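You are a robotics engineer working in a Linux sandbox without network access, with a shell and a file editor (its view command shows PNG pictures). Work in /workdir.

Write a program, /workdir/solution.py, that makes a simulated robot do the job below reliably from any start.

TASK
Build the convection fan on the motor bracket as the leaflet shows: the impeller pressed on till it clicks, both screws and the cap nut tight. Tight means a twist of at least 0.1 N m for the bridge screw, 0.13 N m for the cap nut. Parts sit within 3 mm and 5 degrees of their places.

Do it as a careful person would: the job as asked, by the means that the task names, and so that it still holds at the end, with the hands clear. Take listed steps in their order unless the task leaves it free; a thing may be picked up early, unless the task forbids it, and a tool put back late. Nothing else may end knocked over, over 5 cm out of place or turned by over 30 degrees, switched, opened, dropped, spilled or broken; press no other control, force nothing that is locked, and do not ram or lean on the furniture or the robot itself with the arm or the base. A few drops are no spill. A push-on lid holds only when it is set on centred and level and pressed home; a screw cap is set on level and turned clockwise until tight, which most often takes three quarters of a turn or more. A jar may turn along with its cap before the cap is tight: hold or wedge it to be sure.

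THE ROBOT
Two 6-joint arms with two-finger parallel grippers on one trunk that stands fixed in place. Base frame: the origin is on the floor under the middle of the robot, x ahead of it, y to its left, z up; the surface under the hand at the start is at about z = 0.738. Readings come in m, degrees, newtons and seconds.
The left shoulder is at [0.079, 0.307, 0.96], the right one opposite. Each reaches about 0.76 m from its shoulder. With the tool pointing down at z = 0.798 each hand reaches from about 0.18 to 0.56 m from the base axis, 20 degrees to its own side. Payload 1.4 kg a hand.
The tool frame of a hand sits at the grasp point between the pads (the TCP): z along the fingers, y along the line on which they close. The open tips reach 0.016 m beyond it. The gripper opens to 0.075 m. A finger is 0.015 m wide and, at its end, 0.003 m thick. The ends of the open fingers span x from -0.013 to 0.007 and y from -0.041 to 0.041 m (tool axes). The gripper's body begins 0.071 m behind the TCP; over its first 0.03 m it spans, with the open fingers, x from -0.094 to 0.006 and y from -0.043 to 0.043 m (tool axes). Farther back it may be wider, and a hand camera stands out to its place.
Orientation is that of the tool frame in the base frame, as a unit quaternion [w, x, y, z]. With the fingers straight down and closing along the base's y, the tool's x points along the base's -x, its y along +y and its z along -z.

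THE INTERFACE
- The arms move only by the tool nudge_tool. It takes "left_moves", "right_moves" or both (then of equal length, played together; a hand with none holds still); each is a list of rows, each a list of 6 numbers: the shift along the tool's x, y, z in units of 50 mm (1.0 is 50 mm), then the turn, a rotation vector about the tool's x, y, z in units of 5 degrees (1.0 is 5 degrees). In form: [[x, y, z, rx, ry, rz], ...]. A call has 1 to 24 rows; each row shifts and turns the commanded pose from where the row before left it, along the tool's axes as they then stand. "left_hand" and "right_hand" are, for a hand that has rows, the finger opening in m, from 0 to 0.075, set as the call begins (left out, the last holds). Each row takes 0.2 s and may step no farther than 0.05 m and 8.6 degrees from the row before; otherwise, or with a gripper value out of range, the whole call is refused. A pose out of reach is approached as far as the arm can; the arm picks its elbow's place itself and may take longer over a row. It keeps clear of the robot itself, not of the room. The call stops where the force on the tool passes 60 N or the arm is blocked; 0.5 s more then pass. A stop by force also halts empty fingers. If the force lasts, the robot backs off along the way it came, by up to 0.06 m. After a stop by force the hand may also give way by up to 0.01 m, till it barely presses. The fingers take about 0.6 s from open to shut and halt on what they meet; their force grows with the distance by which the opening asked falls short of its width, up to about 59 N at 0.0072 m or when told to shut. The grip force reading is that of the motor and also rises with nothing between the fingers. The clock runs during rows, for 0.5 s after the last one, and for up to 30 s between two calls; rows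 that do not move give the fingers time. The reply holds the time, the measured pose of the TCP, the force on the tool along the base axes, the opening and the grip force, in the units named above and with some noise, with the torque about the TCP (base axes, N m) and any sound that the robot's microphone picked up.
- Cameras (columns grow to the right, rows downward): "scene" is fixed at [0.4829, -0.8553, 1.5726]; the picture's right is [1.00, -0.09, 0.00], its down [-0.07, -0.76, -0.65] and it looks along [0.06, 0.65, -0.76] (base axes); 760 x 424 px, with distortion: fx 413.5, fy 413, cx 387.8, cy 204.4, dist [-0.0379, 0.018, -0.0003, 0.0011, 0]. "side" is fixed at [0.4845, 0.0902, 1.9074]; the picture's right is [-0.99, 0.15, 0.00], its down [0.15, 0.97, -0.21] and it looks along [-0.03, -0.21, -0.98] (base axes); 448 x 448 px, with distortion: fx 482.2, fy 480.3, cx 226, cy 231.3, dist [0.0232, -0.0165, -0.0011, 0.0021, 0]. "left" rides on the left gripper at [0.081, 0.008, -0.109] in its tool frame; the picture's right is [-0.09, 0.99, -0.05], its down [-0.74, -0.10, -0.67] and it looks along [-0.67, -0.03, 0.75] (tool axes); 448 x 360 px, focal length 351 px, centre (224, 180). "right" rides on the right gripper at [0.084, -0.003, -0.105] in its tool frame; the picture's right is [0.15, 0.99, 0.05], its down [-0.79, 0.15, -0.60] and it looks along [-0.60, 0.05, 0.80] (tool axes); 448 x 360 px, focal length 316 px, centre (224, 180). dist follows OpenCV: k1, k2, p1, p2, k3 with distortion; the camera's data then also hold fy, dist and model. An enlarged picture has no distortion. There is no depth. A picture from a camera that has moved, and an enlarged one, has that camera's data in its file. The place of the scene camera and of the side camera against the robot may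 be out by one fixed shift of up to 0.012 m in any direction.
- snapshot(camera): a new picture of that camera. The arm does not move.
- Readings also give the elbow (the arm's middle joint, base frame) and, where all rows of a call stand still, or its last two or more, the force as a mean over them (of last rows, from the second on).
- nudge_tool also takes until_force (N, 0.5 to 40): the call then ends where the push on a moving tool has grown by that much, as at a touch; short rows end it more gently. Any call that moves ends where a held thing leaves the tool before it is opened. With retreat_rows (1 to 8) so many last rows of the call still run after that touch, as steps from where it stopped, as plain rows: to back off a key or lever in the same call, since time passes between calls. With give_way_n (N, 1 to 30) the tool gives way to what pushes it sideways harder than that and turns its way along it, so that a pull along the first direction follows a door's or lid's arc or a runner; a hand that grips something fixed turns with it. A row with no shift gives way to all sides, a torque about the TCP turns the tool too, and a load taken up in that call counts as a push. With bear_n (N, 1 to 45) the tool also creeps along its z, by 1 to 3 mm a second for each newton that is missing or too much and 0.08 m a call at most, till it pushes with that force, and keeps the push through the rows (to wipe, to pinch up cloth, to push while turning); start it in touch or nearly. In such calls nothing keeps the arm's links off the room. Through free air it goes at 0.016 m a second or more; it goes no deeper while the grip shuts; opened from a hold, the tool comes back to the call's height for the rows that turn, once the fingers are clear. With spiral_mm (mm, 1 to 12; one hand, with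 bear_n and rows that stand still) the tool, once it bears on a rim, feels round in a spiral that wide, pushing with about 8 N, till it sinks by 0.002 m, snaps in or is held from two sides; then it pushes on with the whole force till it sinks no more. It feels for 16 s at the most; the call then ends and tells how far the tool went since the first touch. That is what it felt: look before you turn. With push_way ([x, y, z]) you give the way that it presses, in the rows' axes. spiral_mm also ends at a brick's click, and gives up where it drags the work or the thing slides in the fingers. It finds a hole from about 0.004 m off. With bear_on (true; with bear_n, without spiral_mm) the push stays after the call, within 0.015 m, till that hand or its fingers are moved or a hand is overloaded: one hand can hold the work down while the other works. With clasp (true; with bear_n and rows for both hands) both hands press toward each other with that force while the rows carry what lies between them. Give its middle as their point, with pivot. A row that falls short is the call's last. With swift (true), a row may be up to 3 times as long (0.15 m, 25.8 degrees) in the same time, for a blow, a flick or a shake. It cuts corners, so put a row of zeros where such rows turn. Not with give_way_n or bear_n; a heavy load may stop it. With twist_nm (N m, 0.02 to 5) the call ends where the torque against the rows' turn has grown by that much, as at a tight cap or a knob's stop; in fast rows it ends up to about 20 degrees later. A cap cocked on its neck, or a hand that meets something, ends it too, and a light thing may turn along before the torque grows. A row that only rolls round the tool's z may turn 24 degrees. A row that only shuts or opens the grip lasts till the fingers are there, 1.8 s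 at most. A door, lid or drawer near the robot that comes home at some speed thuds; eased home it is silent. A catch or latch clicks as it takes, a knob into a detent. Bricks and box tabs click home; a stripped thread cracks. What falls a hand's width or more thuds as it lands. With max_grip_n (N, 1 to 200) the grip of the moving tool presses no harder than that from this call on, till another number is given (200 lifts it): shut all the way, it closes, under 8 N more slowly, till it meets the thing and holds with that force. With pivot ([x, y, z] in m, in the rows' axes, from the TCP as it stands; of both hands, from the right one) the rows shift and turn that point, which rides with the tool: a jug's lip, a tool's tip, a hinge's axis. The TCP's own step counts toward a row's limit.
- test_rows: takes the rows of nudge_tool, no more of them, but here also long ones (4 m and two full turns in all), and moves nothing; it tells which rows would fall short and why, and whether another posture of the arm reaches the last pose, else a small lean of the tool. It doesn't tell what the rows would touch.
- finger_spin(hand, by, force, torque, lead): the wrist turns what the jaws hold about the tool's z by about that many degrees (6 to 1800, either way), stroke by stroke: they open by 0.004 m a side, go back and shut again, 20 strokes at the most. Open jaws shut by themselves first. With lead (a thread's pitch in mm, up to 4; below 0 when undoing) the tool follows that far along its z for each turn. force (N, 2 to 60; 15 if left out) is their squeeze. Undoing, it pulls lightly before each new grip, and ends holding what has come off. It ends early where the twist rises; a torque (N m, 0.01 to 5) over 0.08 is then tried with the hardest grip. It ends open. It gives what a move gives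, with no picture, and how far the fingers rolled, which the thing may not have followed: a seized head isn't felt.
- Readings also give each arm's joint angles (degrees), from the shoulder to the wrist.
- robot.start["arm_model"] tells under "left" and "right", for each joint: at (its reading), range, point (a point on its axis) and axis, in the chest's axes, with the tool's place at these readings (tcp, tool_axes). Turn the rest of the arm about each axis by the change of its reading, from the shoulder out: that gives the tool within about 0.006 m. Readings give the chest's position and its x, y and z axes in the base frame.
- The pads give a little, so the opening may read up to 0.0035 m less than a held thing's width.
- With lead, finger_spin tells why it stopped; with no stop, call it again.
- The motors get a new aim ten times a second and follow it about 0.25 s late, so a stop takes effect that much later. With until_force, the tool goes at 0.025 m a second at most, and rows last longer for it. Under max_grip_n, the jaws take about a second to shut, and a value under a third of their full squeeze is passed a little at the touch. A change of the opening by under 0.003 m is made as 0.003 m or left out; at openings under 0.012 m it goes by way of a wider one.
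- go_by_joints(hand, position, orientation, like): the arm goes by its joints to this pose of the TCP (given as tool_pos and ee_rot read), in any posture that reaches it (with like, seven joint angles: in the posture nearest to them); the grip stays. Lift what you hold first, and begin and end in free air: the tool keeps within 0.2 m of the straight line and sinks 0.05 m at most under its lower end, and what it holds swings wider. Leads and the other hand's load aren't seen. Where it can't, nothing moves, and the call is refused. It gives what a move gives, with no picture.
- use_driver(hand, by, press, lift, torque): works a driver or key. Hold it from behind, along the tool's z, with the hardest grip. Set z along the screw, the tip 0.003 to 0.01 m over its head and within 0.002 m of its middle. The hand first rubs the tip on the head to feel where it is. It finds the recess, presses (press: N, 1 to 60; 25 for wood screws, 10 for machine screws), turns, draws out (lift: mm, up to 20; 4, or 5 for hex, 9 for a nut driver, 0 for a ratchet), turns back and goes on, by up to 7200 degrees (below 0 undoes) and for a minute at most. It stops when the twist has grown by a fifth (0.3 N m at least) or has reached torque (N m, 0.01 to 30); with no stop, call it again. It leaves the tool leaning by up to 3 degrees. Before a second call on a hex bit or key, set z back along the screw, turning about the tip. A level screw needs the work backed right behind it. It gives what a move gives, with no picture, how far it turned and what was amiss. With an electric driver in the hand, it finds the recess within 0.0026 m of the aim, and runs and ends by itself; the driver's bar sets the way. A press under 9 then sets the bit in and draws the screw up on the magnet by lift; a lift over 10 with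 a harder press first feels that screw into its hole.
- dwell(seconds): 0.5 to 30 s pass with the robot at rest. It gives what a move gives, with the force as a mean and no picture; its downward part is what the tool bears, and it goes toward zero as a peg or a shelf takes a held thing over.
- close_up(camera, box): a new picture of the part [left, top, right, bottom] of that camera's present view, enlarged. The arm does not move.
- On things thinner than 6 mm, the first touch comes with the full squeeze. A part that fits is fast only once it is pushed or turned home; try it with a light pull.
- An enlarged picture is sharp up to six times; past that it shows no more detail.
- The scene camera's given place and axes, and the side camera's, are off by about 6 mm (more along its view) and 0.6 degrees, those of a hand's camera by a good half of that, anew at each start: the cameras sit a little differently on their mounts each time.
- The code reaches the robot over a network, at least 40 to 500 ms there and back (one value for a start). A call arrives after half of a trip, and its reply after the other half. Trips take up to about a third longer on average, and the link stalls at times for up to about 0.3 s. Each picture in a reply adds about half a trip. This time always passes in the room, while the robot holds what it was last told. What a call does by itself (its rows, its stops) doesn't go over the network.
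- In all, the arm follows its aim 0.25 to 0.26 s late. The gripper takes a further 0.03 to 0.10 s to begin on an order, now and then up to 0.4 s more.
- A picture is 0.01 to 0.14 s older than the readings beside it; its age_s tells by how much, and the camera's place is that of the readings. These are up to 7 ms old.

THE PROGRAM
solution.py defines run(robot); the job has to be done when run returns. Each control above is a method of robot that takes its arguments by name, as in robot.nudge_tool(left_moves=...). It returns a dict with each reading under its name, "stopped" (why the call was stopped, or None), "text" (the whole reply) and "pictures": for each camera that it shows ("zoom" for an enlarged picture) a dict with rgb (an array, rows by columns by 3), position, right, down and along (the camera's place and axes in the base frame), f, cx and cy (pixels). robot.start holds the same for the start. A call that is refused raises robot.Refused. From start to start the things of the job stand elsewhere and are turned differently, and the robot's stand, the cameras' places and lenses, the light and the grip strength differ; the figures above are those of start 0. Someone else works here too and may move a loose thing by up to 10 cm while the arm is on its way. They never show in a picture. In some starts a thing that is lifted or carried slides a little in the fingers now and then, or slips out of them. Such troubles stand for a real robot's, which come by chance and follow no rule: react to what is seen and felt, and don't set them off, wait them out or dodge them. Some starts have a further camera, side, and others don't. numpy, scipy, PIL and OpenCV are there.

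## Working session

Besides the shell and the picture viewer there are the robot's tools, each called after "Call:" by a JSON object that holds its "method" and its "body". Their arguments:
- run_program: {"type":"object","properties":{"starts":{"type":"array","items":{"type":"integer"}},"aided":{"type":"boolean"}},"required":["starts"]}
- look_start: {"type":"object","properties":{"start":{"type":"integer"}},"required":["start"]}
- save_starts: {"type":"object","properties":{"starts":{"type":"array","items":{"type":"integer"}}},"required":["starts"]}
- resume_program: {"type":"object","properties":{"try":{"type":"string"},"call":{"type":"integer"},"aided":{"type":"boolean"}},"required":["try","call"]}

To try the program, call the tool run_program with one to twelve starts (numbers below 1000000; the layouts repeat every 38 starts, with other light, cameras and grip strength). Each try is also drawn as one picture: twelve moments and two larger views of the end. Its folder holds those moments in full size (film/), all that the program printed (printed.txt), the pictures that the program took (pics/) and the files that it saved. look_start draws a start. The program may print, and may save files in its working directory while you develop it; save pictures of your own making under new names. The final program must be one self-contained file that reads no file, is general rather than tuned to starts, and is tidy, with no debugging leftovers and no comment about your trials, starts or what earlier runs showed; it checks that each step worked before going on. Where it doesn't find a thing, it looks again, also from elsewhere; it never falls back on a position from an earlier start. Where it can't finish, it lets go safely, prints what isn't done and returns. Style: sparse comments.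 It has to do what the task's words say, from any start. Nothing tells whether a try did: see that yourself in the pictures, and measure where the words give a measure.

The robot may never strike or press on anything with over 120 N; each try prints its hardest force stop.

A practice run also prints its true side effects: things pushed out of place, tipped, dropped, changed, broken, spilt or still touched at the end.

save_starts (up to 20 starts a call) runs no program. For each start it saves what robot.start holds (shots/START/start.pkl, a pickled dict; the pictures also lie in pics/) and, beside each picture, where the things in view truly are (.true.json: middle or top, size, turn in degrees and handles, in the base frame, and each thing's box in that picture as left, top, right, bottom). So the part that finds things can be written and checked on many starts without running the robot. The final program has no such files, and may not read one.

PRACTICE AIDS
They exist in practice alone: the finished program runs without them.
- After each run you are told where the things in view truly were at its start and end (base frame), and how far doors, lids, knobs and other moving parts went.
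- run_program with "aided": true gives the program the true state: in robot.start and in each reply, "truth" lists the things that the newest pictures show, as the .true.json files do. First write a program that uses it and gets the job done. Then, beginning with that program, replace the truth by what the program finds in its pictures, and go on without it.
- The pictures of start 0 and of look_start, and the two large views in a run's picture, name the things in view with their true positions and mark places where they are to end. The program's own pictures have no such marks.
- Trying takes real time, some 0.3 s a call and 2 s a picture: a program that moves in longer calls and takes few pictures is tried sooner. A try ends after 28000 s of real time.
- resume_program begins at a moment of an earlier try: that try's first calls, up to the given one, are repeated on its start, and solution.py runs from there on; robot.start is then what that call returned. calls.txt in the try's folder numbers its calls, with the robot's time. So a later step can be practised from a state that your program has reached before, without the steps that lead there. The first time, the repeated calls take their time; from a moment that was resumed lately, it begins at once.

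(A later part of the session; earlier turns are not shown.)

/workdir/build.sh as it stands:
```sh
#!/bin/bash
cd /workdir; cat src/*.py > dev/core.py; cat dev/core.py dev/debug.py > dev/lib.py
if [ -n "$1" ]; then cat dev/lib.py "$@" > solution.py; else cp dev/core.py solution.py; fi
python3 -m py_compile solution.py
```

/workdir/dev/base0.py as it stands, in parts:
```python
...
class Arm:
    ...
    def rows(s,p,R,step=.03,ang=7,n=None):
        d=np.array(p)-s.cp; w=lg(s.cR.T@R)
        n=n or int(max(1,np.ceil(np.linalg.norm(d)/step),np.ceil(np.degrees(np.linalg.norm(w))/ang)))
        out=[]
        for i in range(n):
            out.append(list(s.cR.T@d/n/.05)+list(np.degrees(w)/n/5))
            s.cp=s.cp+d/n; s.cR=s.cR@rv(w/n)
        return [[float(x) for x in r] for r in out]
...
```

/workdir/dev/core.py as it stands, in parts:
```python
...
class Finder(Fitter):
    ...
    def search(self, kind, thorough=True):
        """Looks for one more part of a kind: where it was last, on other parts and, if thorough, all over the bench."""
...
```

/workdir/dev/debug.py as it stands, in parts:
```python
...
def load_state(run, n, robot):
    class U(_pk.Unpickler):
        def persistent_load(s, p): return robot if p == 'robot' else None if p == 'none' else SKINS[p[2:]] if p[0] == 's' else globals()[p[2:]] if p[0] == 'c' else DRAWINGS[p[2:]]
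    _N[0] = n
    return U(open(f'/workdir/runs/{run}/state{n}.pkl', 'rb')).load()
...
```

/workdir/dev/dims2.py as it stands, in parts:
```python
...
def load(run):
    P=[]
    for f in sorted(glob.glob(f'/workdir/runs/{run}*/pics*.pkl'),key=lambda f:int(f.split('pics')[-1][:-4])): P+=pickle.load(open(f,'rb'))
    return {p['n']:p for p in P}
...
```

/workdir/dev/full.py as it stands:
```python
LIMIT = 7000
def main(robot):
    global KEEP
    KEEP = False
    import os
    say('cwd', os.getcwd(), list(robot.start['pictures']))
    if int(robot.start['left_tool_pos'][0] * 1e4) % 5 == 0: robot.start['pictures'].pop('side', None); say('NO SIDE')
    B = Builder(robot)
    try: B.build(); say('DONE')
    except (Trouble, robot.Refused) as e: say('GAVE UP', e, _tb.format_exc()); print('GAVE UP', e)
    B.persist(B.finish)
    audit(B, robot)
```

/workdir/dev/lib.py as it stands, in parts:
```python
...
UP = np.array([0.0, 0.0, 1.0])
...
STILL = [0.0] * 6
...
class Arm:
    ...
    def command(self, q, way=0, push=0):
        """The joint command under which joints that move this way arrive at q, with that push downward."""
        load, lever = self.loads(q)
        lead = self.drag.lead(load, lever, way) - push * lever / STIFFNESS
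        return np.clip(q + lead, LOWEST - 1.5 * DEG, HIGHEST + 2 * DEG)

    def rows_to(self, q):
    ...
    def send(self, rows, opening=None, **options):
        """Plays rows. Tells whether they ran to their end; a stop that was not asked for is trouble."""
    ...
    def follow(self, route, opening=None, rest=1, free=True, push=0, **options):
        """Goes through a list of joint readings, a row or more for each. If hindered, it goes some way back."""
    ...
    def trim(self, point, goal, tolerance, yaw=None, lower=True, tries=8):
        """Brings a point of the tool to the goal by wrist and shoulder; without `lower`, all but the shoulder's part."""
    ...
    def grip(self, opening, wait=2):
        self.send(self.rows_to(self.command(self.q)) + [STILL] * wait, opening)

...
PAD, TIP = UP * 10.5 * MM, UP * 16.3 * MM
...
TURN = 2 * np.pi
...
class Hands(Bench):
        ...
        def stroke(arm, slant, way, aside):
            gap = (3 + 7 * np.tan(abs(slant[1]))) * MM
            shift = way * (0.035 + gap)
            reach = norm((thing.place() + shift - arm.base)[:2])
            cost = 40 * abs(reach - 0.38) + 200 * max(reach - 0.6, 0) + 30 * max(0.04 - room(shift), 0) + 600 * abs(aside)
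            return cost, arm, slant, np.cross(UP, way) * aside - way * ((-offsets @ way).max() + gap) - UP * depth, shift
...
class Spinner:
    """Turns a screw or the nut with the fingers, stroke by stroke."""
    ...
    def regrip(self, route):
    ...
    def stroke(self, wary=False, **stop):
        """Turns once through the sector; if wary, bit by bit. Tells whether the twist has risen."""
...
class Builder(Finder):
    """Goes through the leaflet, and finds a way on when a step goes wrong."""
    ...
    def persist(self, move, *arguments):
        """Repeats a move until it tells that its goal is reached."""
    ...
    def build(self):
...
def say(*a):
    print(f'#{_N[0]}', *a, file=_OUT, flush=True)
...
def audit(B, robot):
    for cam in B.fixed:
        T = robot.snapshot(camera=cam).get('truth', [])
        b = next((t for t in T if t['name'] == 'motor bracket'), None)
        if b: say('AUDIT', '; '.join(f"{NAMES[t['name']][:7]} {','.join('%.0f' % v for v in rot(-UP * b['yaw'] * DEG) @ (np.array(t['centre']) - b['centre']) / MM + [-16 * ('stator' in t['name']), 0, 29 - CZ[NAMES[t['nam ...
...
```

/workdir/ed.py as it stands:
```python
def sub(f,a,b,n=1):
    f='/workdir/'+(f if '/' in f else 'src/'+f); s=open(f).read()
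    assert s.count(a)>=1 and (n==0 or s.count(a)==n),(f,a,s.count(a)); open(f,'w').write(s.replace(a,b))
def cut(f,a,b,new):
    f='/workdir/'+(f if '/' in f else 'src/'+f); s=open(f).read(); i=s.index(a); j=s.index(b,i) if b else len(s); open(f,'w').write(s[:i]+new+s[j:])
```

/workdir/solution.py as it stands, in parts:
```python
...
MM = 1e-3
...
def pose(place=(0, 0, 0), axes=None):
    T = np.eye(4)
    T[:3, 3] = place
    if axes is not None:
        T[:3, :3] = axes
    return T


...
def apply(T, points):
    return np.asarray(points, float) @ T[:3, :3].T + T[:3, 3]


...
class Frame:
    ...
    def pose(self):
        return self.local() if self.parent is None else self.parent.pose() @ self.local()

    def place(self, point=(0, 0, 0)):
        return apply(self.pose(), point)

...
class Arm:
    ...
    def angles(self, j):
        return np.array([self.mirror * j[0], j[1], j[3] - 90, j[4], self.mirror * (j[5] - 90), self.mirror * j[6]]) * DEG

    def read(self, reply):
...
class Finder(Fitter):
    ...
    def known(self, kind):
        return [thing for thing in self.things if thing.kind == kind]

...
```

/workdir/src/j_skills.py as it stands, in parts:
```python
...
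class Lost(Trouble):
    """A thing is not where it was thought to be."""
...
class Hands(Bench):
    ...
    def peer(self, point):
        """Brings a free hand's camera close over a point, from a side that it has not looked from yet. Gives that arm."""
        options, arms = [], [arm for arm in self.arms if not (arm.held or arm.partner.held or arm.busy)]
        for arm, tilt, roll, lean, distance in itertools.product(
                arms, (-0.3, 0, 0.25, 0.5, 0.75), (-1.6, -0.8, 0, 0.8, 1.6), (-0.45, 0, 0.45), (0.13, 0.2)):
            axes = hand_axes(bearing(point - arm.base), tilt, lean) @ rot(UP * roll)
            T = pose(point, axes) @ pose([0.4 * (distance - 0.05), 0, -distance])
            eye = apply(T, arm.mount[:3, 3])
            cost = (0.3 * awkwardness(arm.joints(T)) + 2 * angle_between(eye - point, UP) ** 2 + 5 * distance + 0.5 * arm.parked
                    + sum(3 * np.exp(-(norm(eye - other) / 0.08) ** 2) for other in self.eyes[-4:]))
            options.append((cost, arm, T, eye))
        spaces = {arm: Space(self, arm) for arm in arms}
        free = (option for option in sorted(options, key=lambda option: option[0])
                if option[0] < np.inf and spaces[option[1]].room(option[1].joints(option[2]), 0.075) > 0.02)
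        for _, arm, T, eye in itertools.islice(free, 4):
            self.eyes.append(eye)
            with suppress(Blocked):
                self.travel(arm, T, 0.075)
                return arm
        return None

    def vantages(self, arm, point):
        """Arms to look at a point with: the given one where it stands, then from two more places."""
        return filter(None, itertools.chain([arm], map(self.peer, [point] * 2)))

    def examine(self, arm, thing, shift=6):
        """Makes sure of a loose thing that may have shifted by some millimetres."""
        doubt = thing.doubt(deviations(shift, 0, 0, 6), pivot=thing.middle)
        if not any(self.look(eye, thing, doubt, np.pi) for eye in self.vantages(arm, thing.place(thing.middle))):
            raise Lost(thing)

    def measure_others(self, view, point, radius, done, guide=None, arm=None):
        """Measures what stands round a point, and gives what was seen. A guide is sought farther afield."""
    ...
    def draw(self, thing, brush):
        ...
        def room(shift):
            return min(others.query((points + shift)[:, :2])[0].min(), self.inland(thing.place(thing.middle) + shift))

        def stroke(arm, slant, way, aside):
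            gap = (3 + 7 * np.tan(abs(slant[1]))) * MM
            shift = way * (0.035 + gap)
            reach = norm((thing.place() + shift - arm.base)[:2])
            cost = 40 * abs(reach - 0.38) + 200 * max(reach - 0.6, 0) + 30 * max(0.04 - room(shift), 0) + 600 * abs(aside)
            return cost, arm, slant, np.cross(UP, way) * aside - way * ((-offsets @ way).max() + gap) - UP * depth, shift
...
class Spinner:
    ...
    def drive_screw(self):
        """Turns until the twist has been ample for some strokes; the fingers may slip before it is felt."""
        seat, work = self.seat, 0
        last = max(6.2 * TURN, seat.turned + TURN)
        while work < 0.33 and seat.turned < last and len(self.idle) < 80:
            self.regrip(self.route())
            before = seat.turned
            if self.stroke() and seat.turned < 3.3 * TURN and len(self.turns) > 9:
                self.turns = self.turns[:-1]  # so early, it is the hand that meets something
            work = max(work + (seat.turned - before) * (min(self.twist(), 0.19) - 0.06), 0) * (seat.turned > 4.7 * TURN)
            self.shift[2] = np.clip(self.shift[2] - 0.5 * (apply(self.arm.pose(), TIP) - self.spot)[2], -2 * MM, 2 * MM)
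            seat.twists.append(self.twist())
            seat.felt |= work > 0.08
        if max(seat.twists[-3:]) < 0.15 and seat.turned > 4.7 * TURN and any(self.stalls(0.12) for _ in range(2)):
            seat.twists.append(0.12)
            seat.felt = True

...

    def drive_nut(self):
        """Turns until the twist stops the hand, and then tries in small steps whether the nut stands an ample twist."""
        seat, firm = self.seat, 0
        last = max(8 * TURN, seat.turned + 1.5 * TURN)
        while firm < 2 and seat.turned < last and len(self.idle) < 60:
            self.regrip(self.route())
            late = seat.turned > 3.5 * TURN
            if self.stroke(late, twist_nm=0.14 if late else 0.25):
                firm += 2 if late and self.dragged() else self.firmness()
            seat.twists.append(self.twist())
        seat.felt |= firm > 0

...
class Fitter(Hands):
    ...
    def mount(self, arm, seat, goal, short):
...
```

View /workdir/pics/m.png

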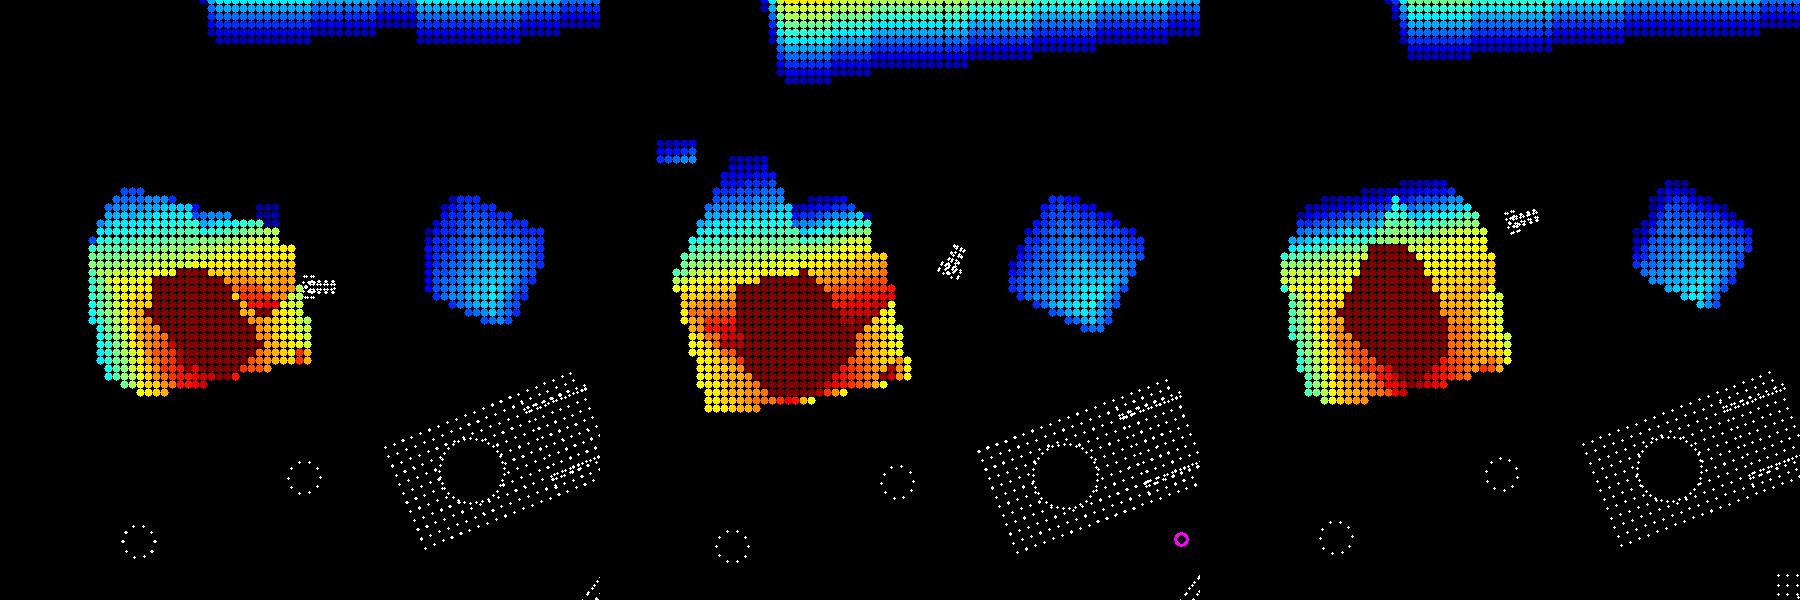

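View /workdir/runs/055_start138/film.png

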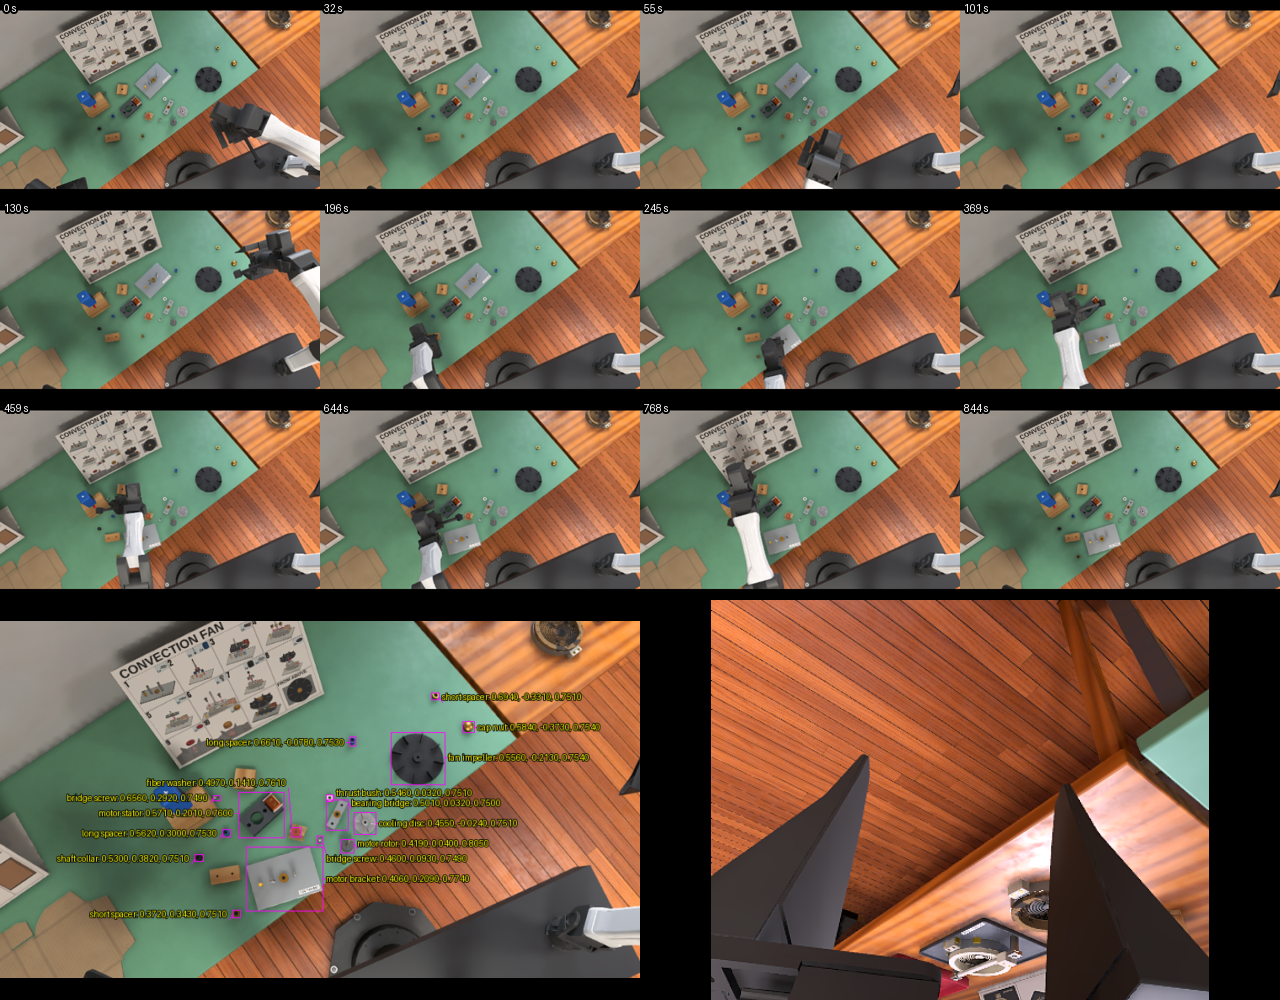

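```bash
cd /workdir && cat > /tmp/e5.py <<'E'
exec(open('/workdir/ed.py').read())
s=open('/workdir/src/j_skills.py').read()
sub('j_skills.py',s[s.index("        if max(seat.twists[-3:]) < 0.15 and"):s.index("    def drive_nut(self):")],"\n")
sub('j_skills.py',"30 * max(0.04 - room(shift), 0) + 600","90 * max(0.04 - room(shift), 0) + 600")
sub('j_skills.py','''arm.partner.held or arm.busy)]
        for arm, tilt, roll, lean, distance in''','''arm.partner.held or arm.busy)]
        clutter = cKDTree(np.vstack([self.clutter, [9, 9, 9]]))
        for arm, tilt, roll, lean, distance in''')
sub('j_skills.py','''for other in self.eyes[-4:]))
''','''for other in self.eyes[-4:])
                    + 70 * np.maximum(0.012 - clutter.query(np.linspace(point, eye, 20))[0], 0).sum())
''')
sub('j_skills.py','''        """Brings a free hand's camera close over a point, from a side that it has not looked from yet. Gives that arm."""''',
 '''        """Brings a free hand's camera close over a point, from an open side that it has not tried yet. Gives that arm."""''')
sub('j_skills.py','''self.vantages(arm, thing.place(thing.middle))):
            raise Lost(thing)
''','''self.vantages(arm, thing.place(thing.middle))):
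            raise Lost(thing)
        del self.eyes[-1:]  # a side that has served may serve again
''')
E
python3 /tmp/e5.py && ./build.sh dev/full.py && cp final_053.py solution.py && cat > /tmp/t7.py <<'E'
exec(open('/workdir/dev/replay.py').read())
C={c[0]:c for c in _pk.load(open('/workdir/runs/055_start138/log.pkl','rb'))[0]}
B=load_state('055_start138',189,None); arm=[a for a in B.arms if a.side=='left'][0]
th=max(B.known('screw'),key=lambda t:t.place()[0]); P=th.place(th.middle); tree=cKDTree(B.clutter)
def occ(eye): return 70*np.maximum(0.012-tree.query(np.linspace(P,eye,20))[0],0).sum()
q0=arm.q.copy()
for n,res in ((185,'hid'),(189,'OK'),(192,'hid'),(195,'hid'),(197,'hid'),(202,'OK'),(205,'half'),(208,'OK'),(214,'half'),(216,'hid'),(222,'half'),(226,'OK'),(228,'OK')):
    eye=apply(arm.pose(arm.angles(C[n][3]['left_joint angles'])),arm.mount[:3,3]); print(n,res,(eye-P)/MM,round(occ(eye),1))
B.eyes=[]; B.travel=lambda *a: None
for k in range(9): a=B.peer(P); print(a.side,(B.eyes[-1]-P)/MM,round(occ(B.eyes[-1]),1))
E
python3 /tmp/t7.py
```

```text
Traceback (most recent call last):
  File "/tmp/t7.py", line 8, in <module>
    eye=apply(arm.pose(arm.angles(C[n][3]['left_joint angles'])),arm.mount[:3,3]); print(n,res,(eye-P)/MM,round(occ(eye),1))
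                                  ~~~~~~~^^^^^^^^^^^^^^^^^^^^^
KeyError: 'left_joint angles'
```

```bash
cd /workdir && sed -i "s/C\[n\]\[3\]\['left_joint angles'\]/next(C[k][3]['left_joint angles'] for k in range(n,0,-1) if 'left_joint angles' in C[k][3])/" /tmp/t7.py && python3 /tmp/t7.py
```

```text
185 hid [-113.27   25.97  120.82] 4.2
189 OK [-139.22 -152.42  269.46] 0.1
192 hid [-73.46  61.57 140.73] 6.0
195 hid [-157.35   32.1   217.07] 3.1
197 hid [-202.85  156.12  230.81] 2.1
202 OK [-164.02 -121.64  172.12] 0.1
205 half [-139.56   17.76  311.74] 3.2
208 OK [-150.31 -147.45  271.68] 0.1
214 half [-107.33   20.5   242.12] 4.3
216 hid [-201.08  155.92  231.27] 2.2
222 half [-244.11    5.13  239.88] 1.4
226 OK [-165.5  -122.46  170.18] 0.1
228 OK [-150.01 -147.85  270.55] 0.1
left [-183.28 -102.31  273.07] 0.1
left [-165.83 -120.43  174.7 ] 0.1
left [-152.5  -251.75  178.86] 0.1
left [-282.25  -78.09  181.28] 0.3
left [-237.88    7.35  248.97] 1.5
left [-150.82 -148.66  271.62] 0.1
left [-165.83 -120.43  174.7 ] 0.1
left [-152.5  -251.75  178.86] 0.1
left [-291.96 -100.53  152.58] 0.2
```

```bash
cd /workdir && cat > /tmp/t8.py <<'E'
import re,sys,glob
import numpy as np
for name in sys.argv[1:]:
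    f=f'/workdir/runs/{name}/log.txt'; cur=None; rows=[]
    for l in open(f):
        if 'MOUNT' in l:
            if cur: rows.append(cur)
            cur=[] if 'screw' in l else None; last=None
        elif cur is not None and ' regrip ' in l:
            g=re.findall(r'\[(.*?)\]',l); z=float(g[0].split()[2])+float(g[1].split()[2])-16.3; w=l.split()[-2]
        elif cur is not None and ' PUSH ' in l: cur.append('P'+l.split()[2])
        elif cur is not None and ' stroke ' in l:
            m=re.search(r'stroke (\w+) (-?\d+) ([-\d.]+) \[(.*?)\] ([\d.]+) ([-\d.]+) T(?:\(.*? y(-?\d+))?',l)
            y=m[7] and int(m[7]); d=None if y is None or last is None else (last-y+40)%360-40; last=y
            cur.append(f'{z:.1f}>{float(m[4].split()[2]):.1f} {w}>{m[5]} {d}:{float(m[6]):.2f}')
    if cur: rows.append(cur)
    for cur in rows: print(name,' | '.join(cur[-11:]))
E
python3 /tmp/t8.py 050_start95 050_start96 048_start55 050_start87 049_start82 050_start93
```

```text
050_start95 0.1>0.1 9.5>9.5 46:0.09 | 0.4>0.0 9.4>9.4 46:0.06 | 0.2>-0.1 9.5>9.5 46:0.06 | 0.0>0.0 9.4>9.4 47:0.02 | 0.1>-0.1 9.4>9.5 47:0.09 | 0.0>-0.0 9.4>9.4 47:0.10 | -0.1>-0.1 9.4>9.4 43:0.10 | -0.4>-0.3 9.4>9.4 44:0.19 | -0.3>-0.2 9.5>9.4 44:0.21 | -0.3>0.4 9.4>9.4 31:0.25 | -0.4>0.2 9.5>9.0 17:0.33
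050_start95 -0.3>0.6 9.4>9.4 120:0.08 | -0.2>0.8 9.4>9.4 119:0.05 | -0.5>0.5 9.5>9.5 118:0.11 | -0.6>0.4 9.4>9.4 117:0.14 | -0.4>0.6 9.5>9.5 118:0.04 | -0.4>0.9 9.0>8.8 114:0.15 | -1.1>0.7 9.4>9.1 94:0.14 | -1.1>1.1 9.4>9.1 0:0.09 | -1.2>1.0 9.4>9.1 0:0.09 | -0.7>0.8 9.1>9.1 0:0.07 | -1.1>0.8 9.4>9.1 0:0.12
050_start96 0.0>0.1 9.4>9.4 42:0.20 | 0.6>0.5 9.4>9.0 41:0.19 | 0.4>0.4 9.4>9.4 20:0.18 | 0.4>0.8 9.4>9.0 17:0.06 | 0.9>1.2 9.0>9.0 0:0.06 | 0.9>1.0 9.4>9.0 0:0.02 | 0.6>1.0 9.4>9.0 2:0.07 | 0.5>1.1 9.4>9.0 1:0.05 | 0.4>1.0 9.4>9.0 0:0.08 | 0.5>0.9 9.4>9.0 4:0.13 | 1.0>1.1 9.0>9.0 0:0.11
050_start96 0.2>0.5 9.4>9.4 108:0.09 | 0.4>0.3 9.4>9.4 111:0.11 | 0.6>0.3 9.4>9.4 110:0.05 | 0.5>0.1 9.4>9.4 110:0.10 | 0.1>0.2 9.4>9.4 112:0.06 | 0.3>0.3 9.4>9.4 109:0.04 | 0.3>0.3 9.4>9.4 109:0.09 | 0.2>0.4 9.4>9.4 111:0.10 | -0.0>0.3 9.4>9.4 108:0.10 | -0.0>0.1 9.4>9.4 105:0.16 | 0.0>0.9 9.4>9.0 9:0.17
048_start55 0.7>0.6 9.2>9.2 63:0.03 | 0.1>0.2 9.2>9.2 70:0.09 | 0.2>0.2 9.2>9.2 69:0.04 | 0.1>0.2 9.6>9.6 71:0.05 | 0.4>0.3 9.6>9.6 70:0.08 | 0.5>0.3 9.2>9.2 70:0.08 | 0.3>0.3 9.6>9.2 69:0.08 | 0.3>0.1 9.2>9.2 68:0.10 | -0.1>-0.2 9.6>9.6 66:0.19 | 0.1>0.1 9.2>9.2 36:0.16 | 0.3>0.6 9.2>9.2 13:0.22
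048_start55 0.8>0.3 9.2>9.2 87:0.06 | 0.8>0.4 9.6>9.6 86:0.06 | 1.1>0.8 9.6>9.2 87:0.01 | 1.2>1.0 9.2>9.2 85:0.02 | 0.5>0.1 9.2>9.2 77:0.16 | 0.4>0.5 8.9>9.2 52:0.08 | 0.9>0.9 8.9>8.9 1:0.08 | 0.4>0.8 8.9>8.9 0:0.12 | 0.4>1.0 9.2>9.2 1:0.11 | 0.9>1.0 9.2>9.2 1:0.14 | 0.5>0.9 9.2>9.2 1:0.10
050_start87 0.4>-0.1 9.6>9.6 63:0.07 | 0.6>-0.0 9.6>9.6 64:0.07 | 0.5>0.1 9.6>9.6 61:0.04 | 0.6>0.1 9.6>9.6 62:0.04 | 0.5>0.7 9.6>8.8 62:0.10 | 0.1>-0.2 9.6>9.6 50:0.21 | -0.5>-0.3 9.6>9.6 29:0.24 | 0.3>0.4 9.6>9.2 20:0.06 | 0.1>-0.2 9.6>9.6 1:0.12 | 0.5>0.8 9.2>8.8 3:0.06 | 0.1>-0.4 9.6>9.6 1:0.14
050_start87 -0.2>-0.1 9.6>9.6 93:0.07 | -0.1>-0.1 9.6>9.6 94:0.08 | -0.2>-0.5 9.6>9.6 93:0.03 | 0.5>0.7 8.8>9.2 98:0.04 | -0.1>-0.1 9.2>9.2 94:0.04 | -0.3>-0.3 9.2>9.2 93:0.19 | -0.8>0.3 9.6>9.2 53:0.04 | -0.5>0.3 9.6>9.2 1:0.03 | -0.6>0.8 9.6>9.2 1:0.03 | -0.7>-0.1 9.6>9.6 1:0.13 | -0.8>-0.3 9.6>9.2 0:0.17
049_start82 0.4>-0.1 9.3>9.3 95:0.05 | 0.4>-0.2 9.3>9.3 93:0.03 | 0.4>0.0 9.3>9.3 92:0.11 | 0.5>-0.3 9.6>9.3 93:0.08 | 0.6>0.1 9.6>9.6 94:0.09 | 0.4>-0.2 9.6>9.6 94:0.02 | 0.6>-0.1 9.6>9.6 95:0.03 | 0.5>-0.2 9.3>9.3 96:0.06 | 0.5>-0.3 9.3>9.3 94:0.12 | -0.1>-0.4 9.3>9.3 85:0.25 | 0.1>0.4 9.3>9.0 42:0.24
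049_start82 0.5>0.7 9.6>9.6 70:0.00 | 0.3>0.6 9.3>9.3 70:0.07 | 0.3>0.7 9.6>9.6 71:0.06 | 0.5>0.4 9.3>9.3 70:0.02 | 0.5>0.7 9.3>9.3 71:0.05 | 0.3>0.5 9.3>9.3 69:0.07 | 0.1>0.2 9.3>9.3 51:0.14 | 0.0>1.0 9.3>9.0 29:0.19 | 1.2>0.8 9.0>9.0 7:0.11 | 0.2>1.0 9.3>9.0 5:0.14 | 0.4>1.1 9.0>9.0 1:0.16
050_start93 0.2>0.1 9.9>9.9 59:0.21 | 0.1>0.4 9.9>9.6 61:0.12 | 0.4>0.5 15.2>9.9 34:0.05 | 0.2>0.4 9.6>9.6 61:0.07 | 0.3>0.5 9.6>9.2 58:0.04 | 0.2>0.3 9.2>9.2 63:0.07 | 0.7>0.3 9.9>9.6 52:0.06 | 0.1>0.1 9.6>9.6 58:0.11 | 0.2>0.1 9.6>9.6 55:0.17 | -0.3>-0.1 9.9>9.9 57:0.21 | -0.2>0.4 8.9>8.9 59:0.63
050_start93 0.7>0.3 9.9>9.9 62:0.29 | 1.1>0.2 9.9>9.9 62:0.02 | 1.0>0.4 9.9>9.9 62:0.00 | 1.3>0.8 9.9>9.9 61:0.07 | 1.0>0.3 9.9>9.9 63:0.02 | 1.0>0.3 9.9>9.9 62:0.03 | 1.2>0.6 9.6>9.6 63:0.01 | 0.8>0.2 9.9>9.9 61:0.19 | 0.1>0.0 9.9>9.9 63:0.16 | 0.5>0.5 9.2>8.9 60:0.32 | -0.1>-0.0 9.2>9.6 33:0.55
```

```bash
cd /workdir && cat > /tmp/e6.py <<'E'
exec(open('/workdir/ed.py').read())
sub('j_skills.py',"+ 70 * np.maximum(0.012","+ 140 * np.maximum(0.012")
sub('l_job.py',"max(seat.twists[-3:])","max(seat.twists[-8:])")
E
python3 /tmp/e6.py && cat > dev/half.py <<'E'
LIMIT = 4000
_drive = Spinner.drive_screw
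def drive(self):
    _drive(self)
    if self.seat.turned < 4.7 * TURN: return
    arm = self.arm
    for push in (0, 6, 6):
        say('PUSH', push)
        route = self.route()
        if push:
            arm.grip(self.opening, 1)
            arm.follow([q for q in route[:0:-1] if q[5] < arm.q[5]] + route[:1], rest=0, free=False)
            arm.trim(TIP, np.append((self.spot + self.shift)[:2], apply(arm.pose(), TIP)[2]), 1.3 * MM, lower=False, tries=2)
            arm.send(arm.rows_to(arm.command(arm.q, np.eye(6)[1], push)) + [STILL] * 2, 0)
            say('regrip', apply(inv(arm.pose()), self.spot + self.shift) / MM, self.shift / MM, round(arm.width / MM, 1), arm.reply[arm.side + '_grasp_force'])
        else: self.regrip(route)
        self.stroke(push=push)
Spinner.drive_screw = drive
def main(robot):
    global KEEP
    KEEP = False
    B = Builder(robot)
    class Enough(Exception): pass
    _fill = Builder.fill
    def fill(self, seat):
        if seat.kind == 'disc': raise Enough
        return _fill(self, seat)
    Builder.fill = fill
    try: B.build(); say('DONE')
    except Enough: say('DONE half')
    except (Trouble, robot.Refused) as e: say('GAVE UP', e, _tb.format_exc()); print('GAVE UP', e)
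    B.persist(B.finish)
    audit(B, robot)
E
./build.sh dev/half.py && cp -r src src_056 && cp dev/lib.py dev/lib056.py
```

```text
(no output)
```

```bash
cd /workdir && ls && md5sum solution.py final_053.py && ls runs | tail -20 && cat dev/half.py && ls /tmp/t8.py
```

```text
__pycache__
build.sh
det.sh
dev
ed.py
final.py
final_051.py
final_053.py
lg.sh
mont.py
pics
runs
shots
show.py
sim.sh
sm.sh
solution.py
src
src_038
src_039
src_040
src_041
src_044
src_048
src_049
src_050
src_051
src_052
src_053
src_054
src_056
start0
strip.py
win.sh
9a35d2fe29c656287c73a69e7c18456b  solution.py
0e931274549b45f2bcc7fa189840d2d3  final_053.py
052_start101
052_start33
053_start103
053_start104
053_start105
053_start106
053_start107
053_start108
053_start109
053_start110
053_start111
053_start112
053_start113
053_start139
055_start104
055_start107
055_start130
055_start138
055_start142
055_start180
LIMIT = 4000
_drive = Spinner.drive_screw
def drive(self):
    _drive(self)
    if self.seat.turned < 4.7 * TURN: return
    arm = self.arm
    for push in (0, 6, 6):
        say('PUSH', push)
        route = self.route()
        if push:
            arm.grip(self.opening, 1)
            arm.follow([q for q in route[:0:-1] if q[5] < arm.q[5]] + route[:1], rest=0, free=False)
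            arm.trim(TIP, np.append((self.spot + self.shift)[:2], apply(arm.pose(), TIP)[2]), 1.3 * MM, lower=False, tries=2)
            arm.send(arm.rows_to(arm.command(arm.q, np.eye(6)[1], push)) + [STILL] * 2, 0)
            say('regrip', apply(inv(arm.pose()), self.spot + self.shift) / MM, self.shift / MM, round(arm.width / MM, 1), arm.reply[arm.side + '_grasp_force'])
        else: self.regrip(route)
        self.stroke(push=push)
Spinner.drive_screw = drive
def main(robot):
    global KEEP
    KEEP = False
    B = Builder(robot)
    class Enough(Exception): pass
    _fill = Builder.fill
    def fill(self, seat):
        if seat.kind == 'disc': raise Enough
        return _fill(self, seat)
    Builder.fill = fill
    try: B.build(); say('DONE')
    except Enough: say('DONE half')
    except (Trouble, robot.Refused) as e: say('GAVE UP', e, _tb.format_exc()); print('GAVE UP', e)
    B.persist(B.finish)
    audit(B, robot)
/tmp/t8.py
```

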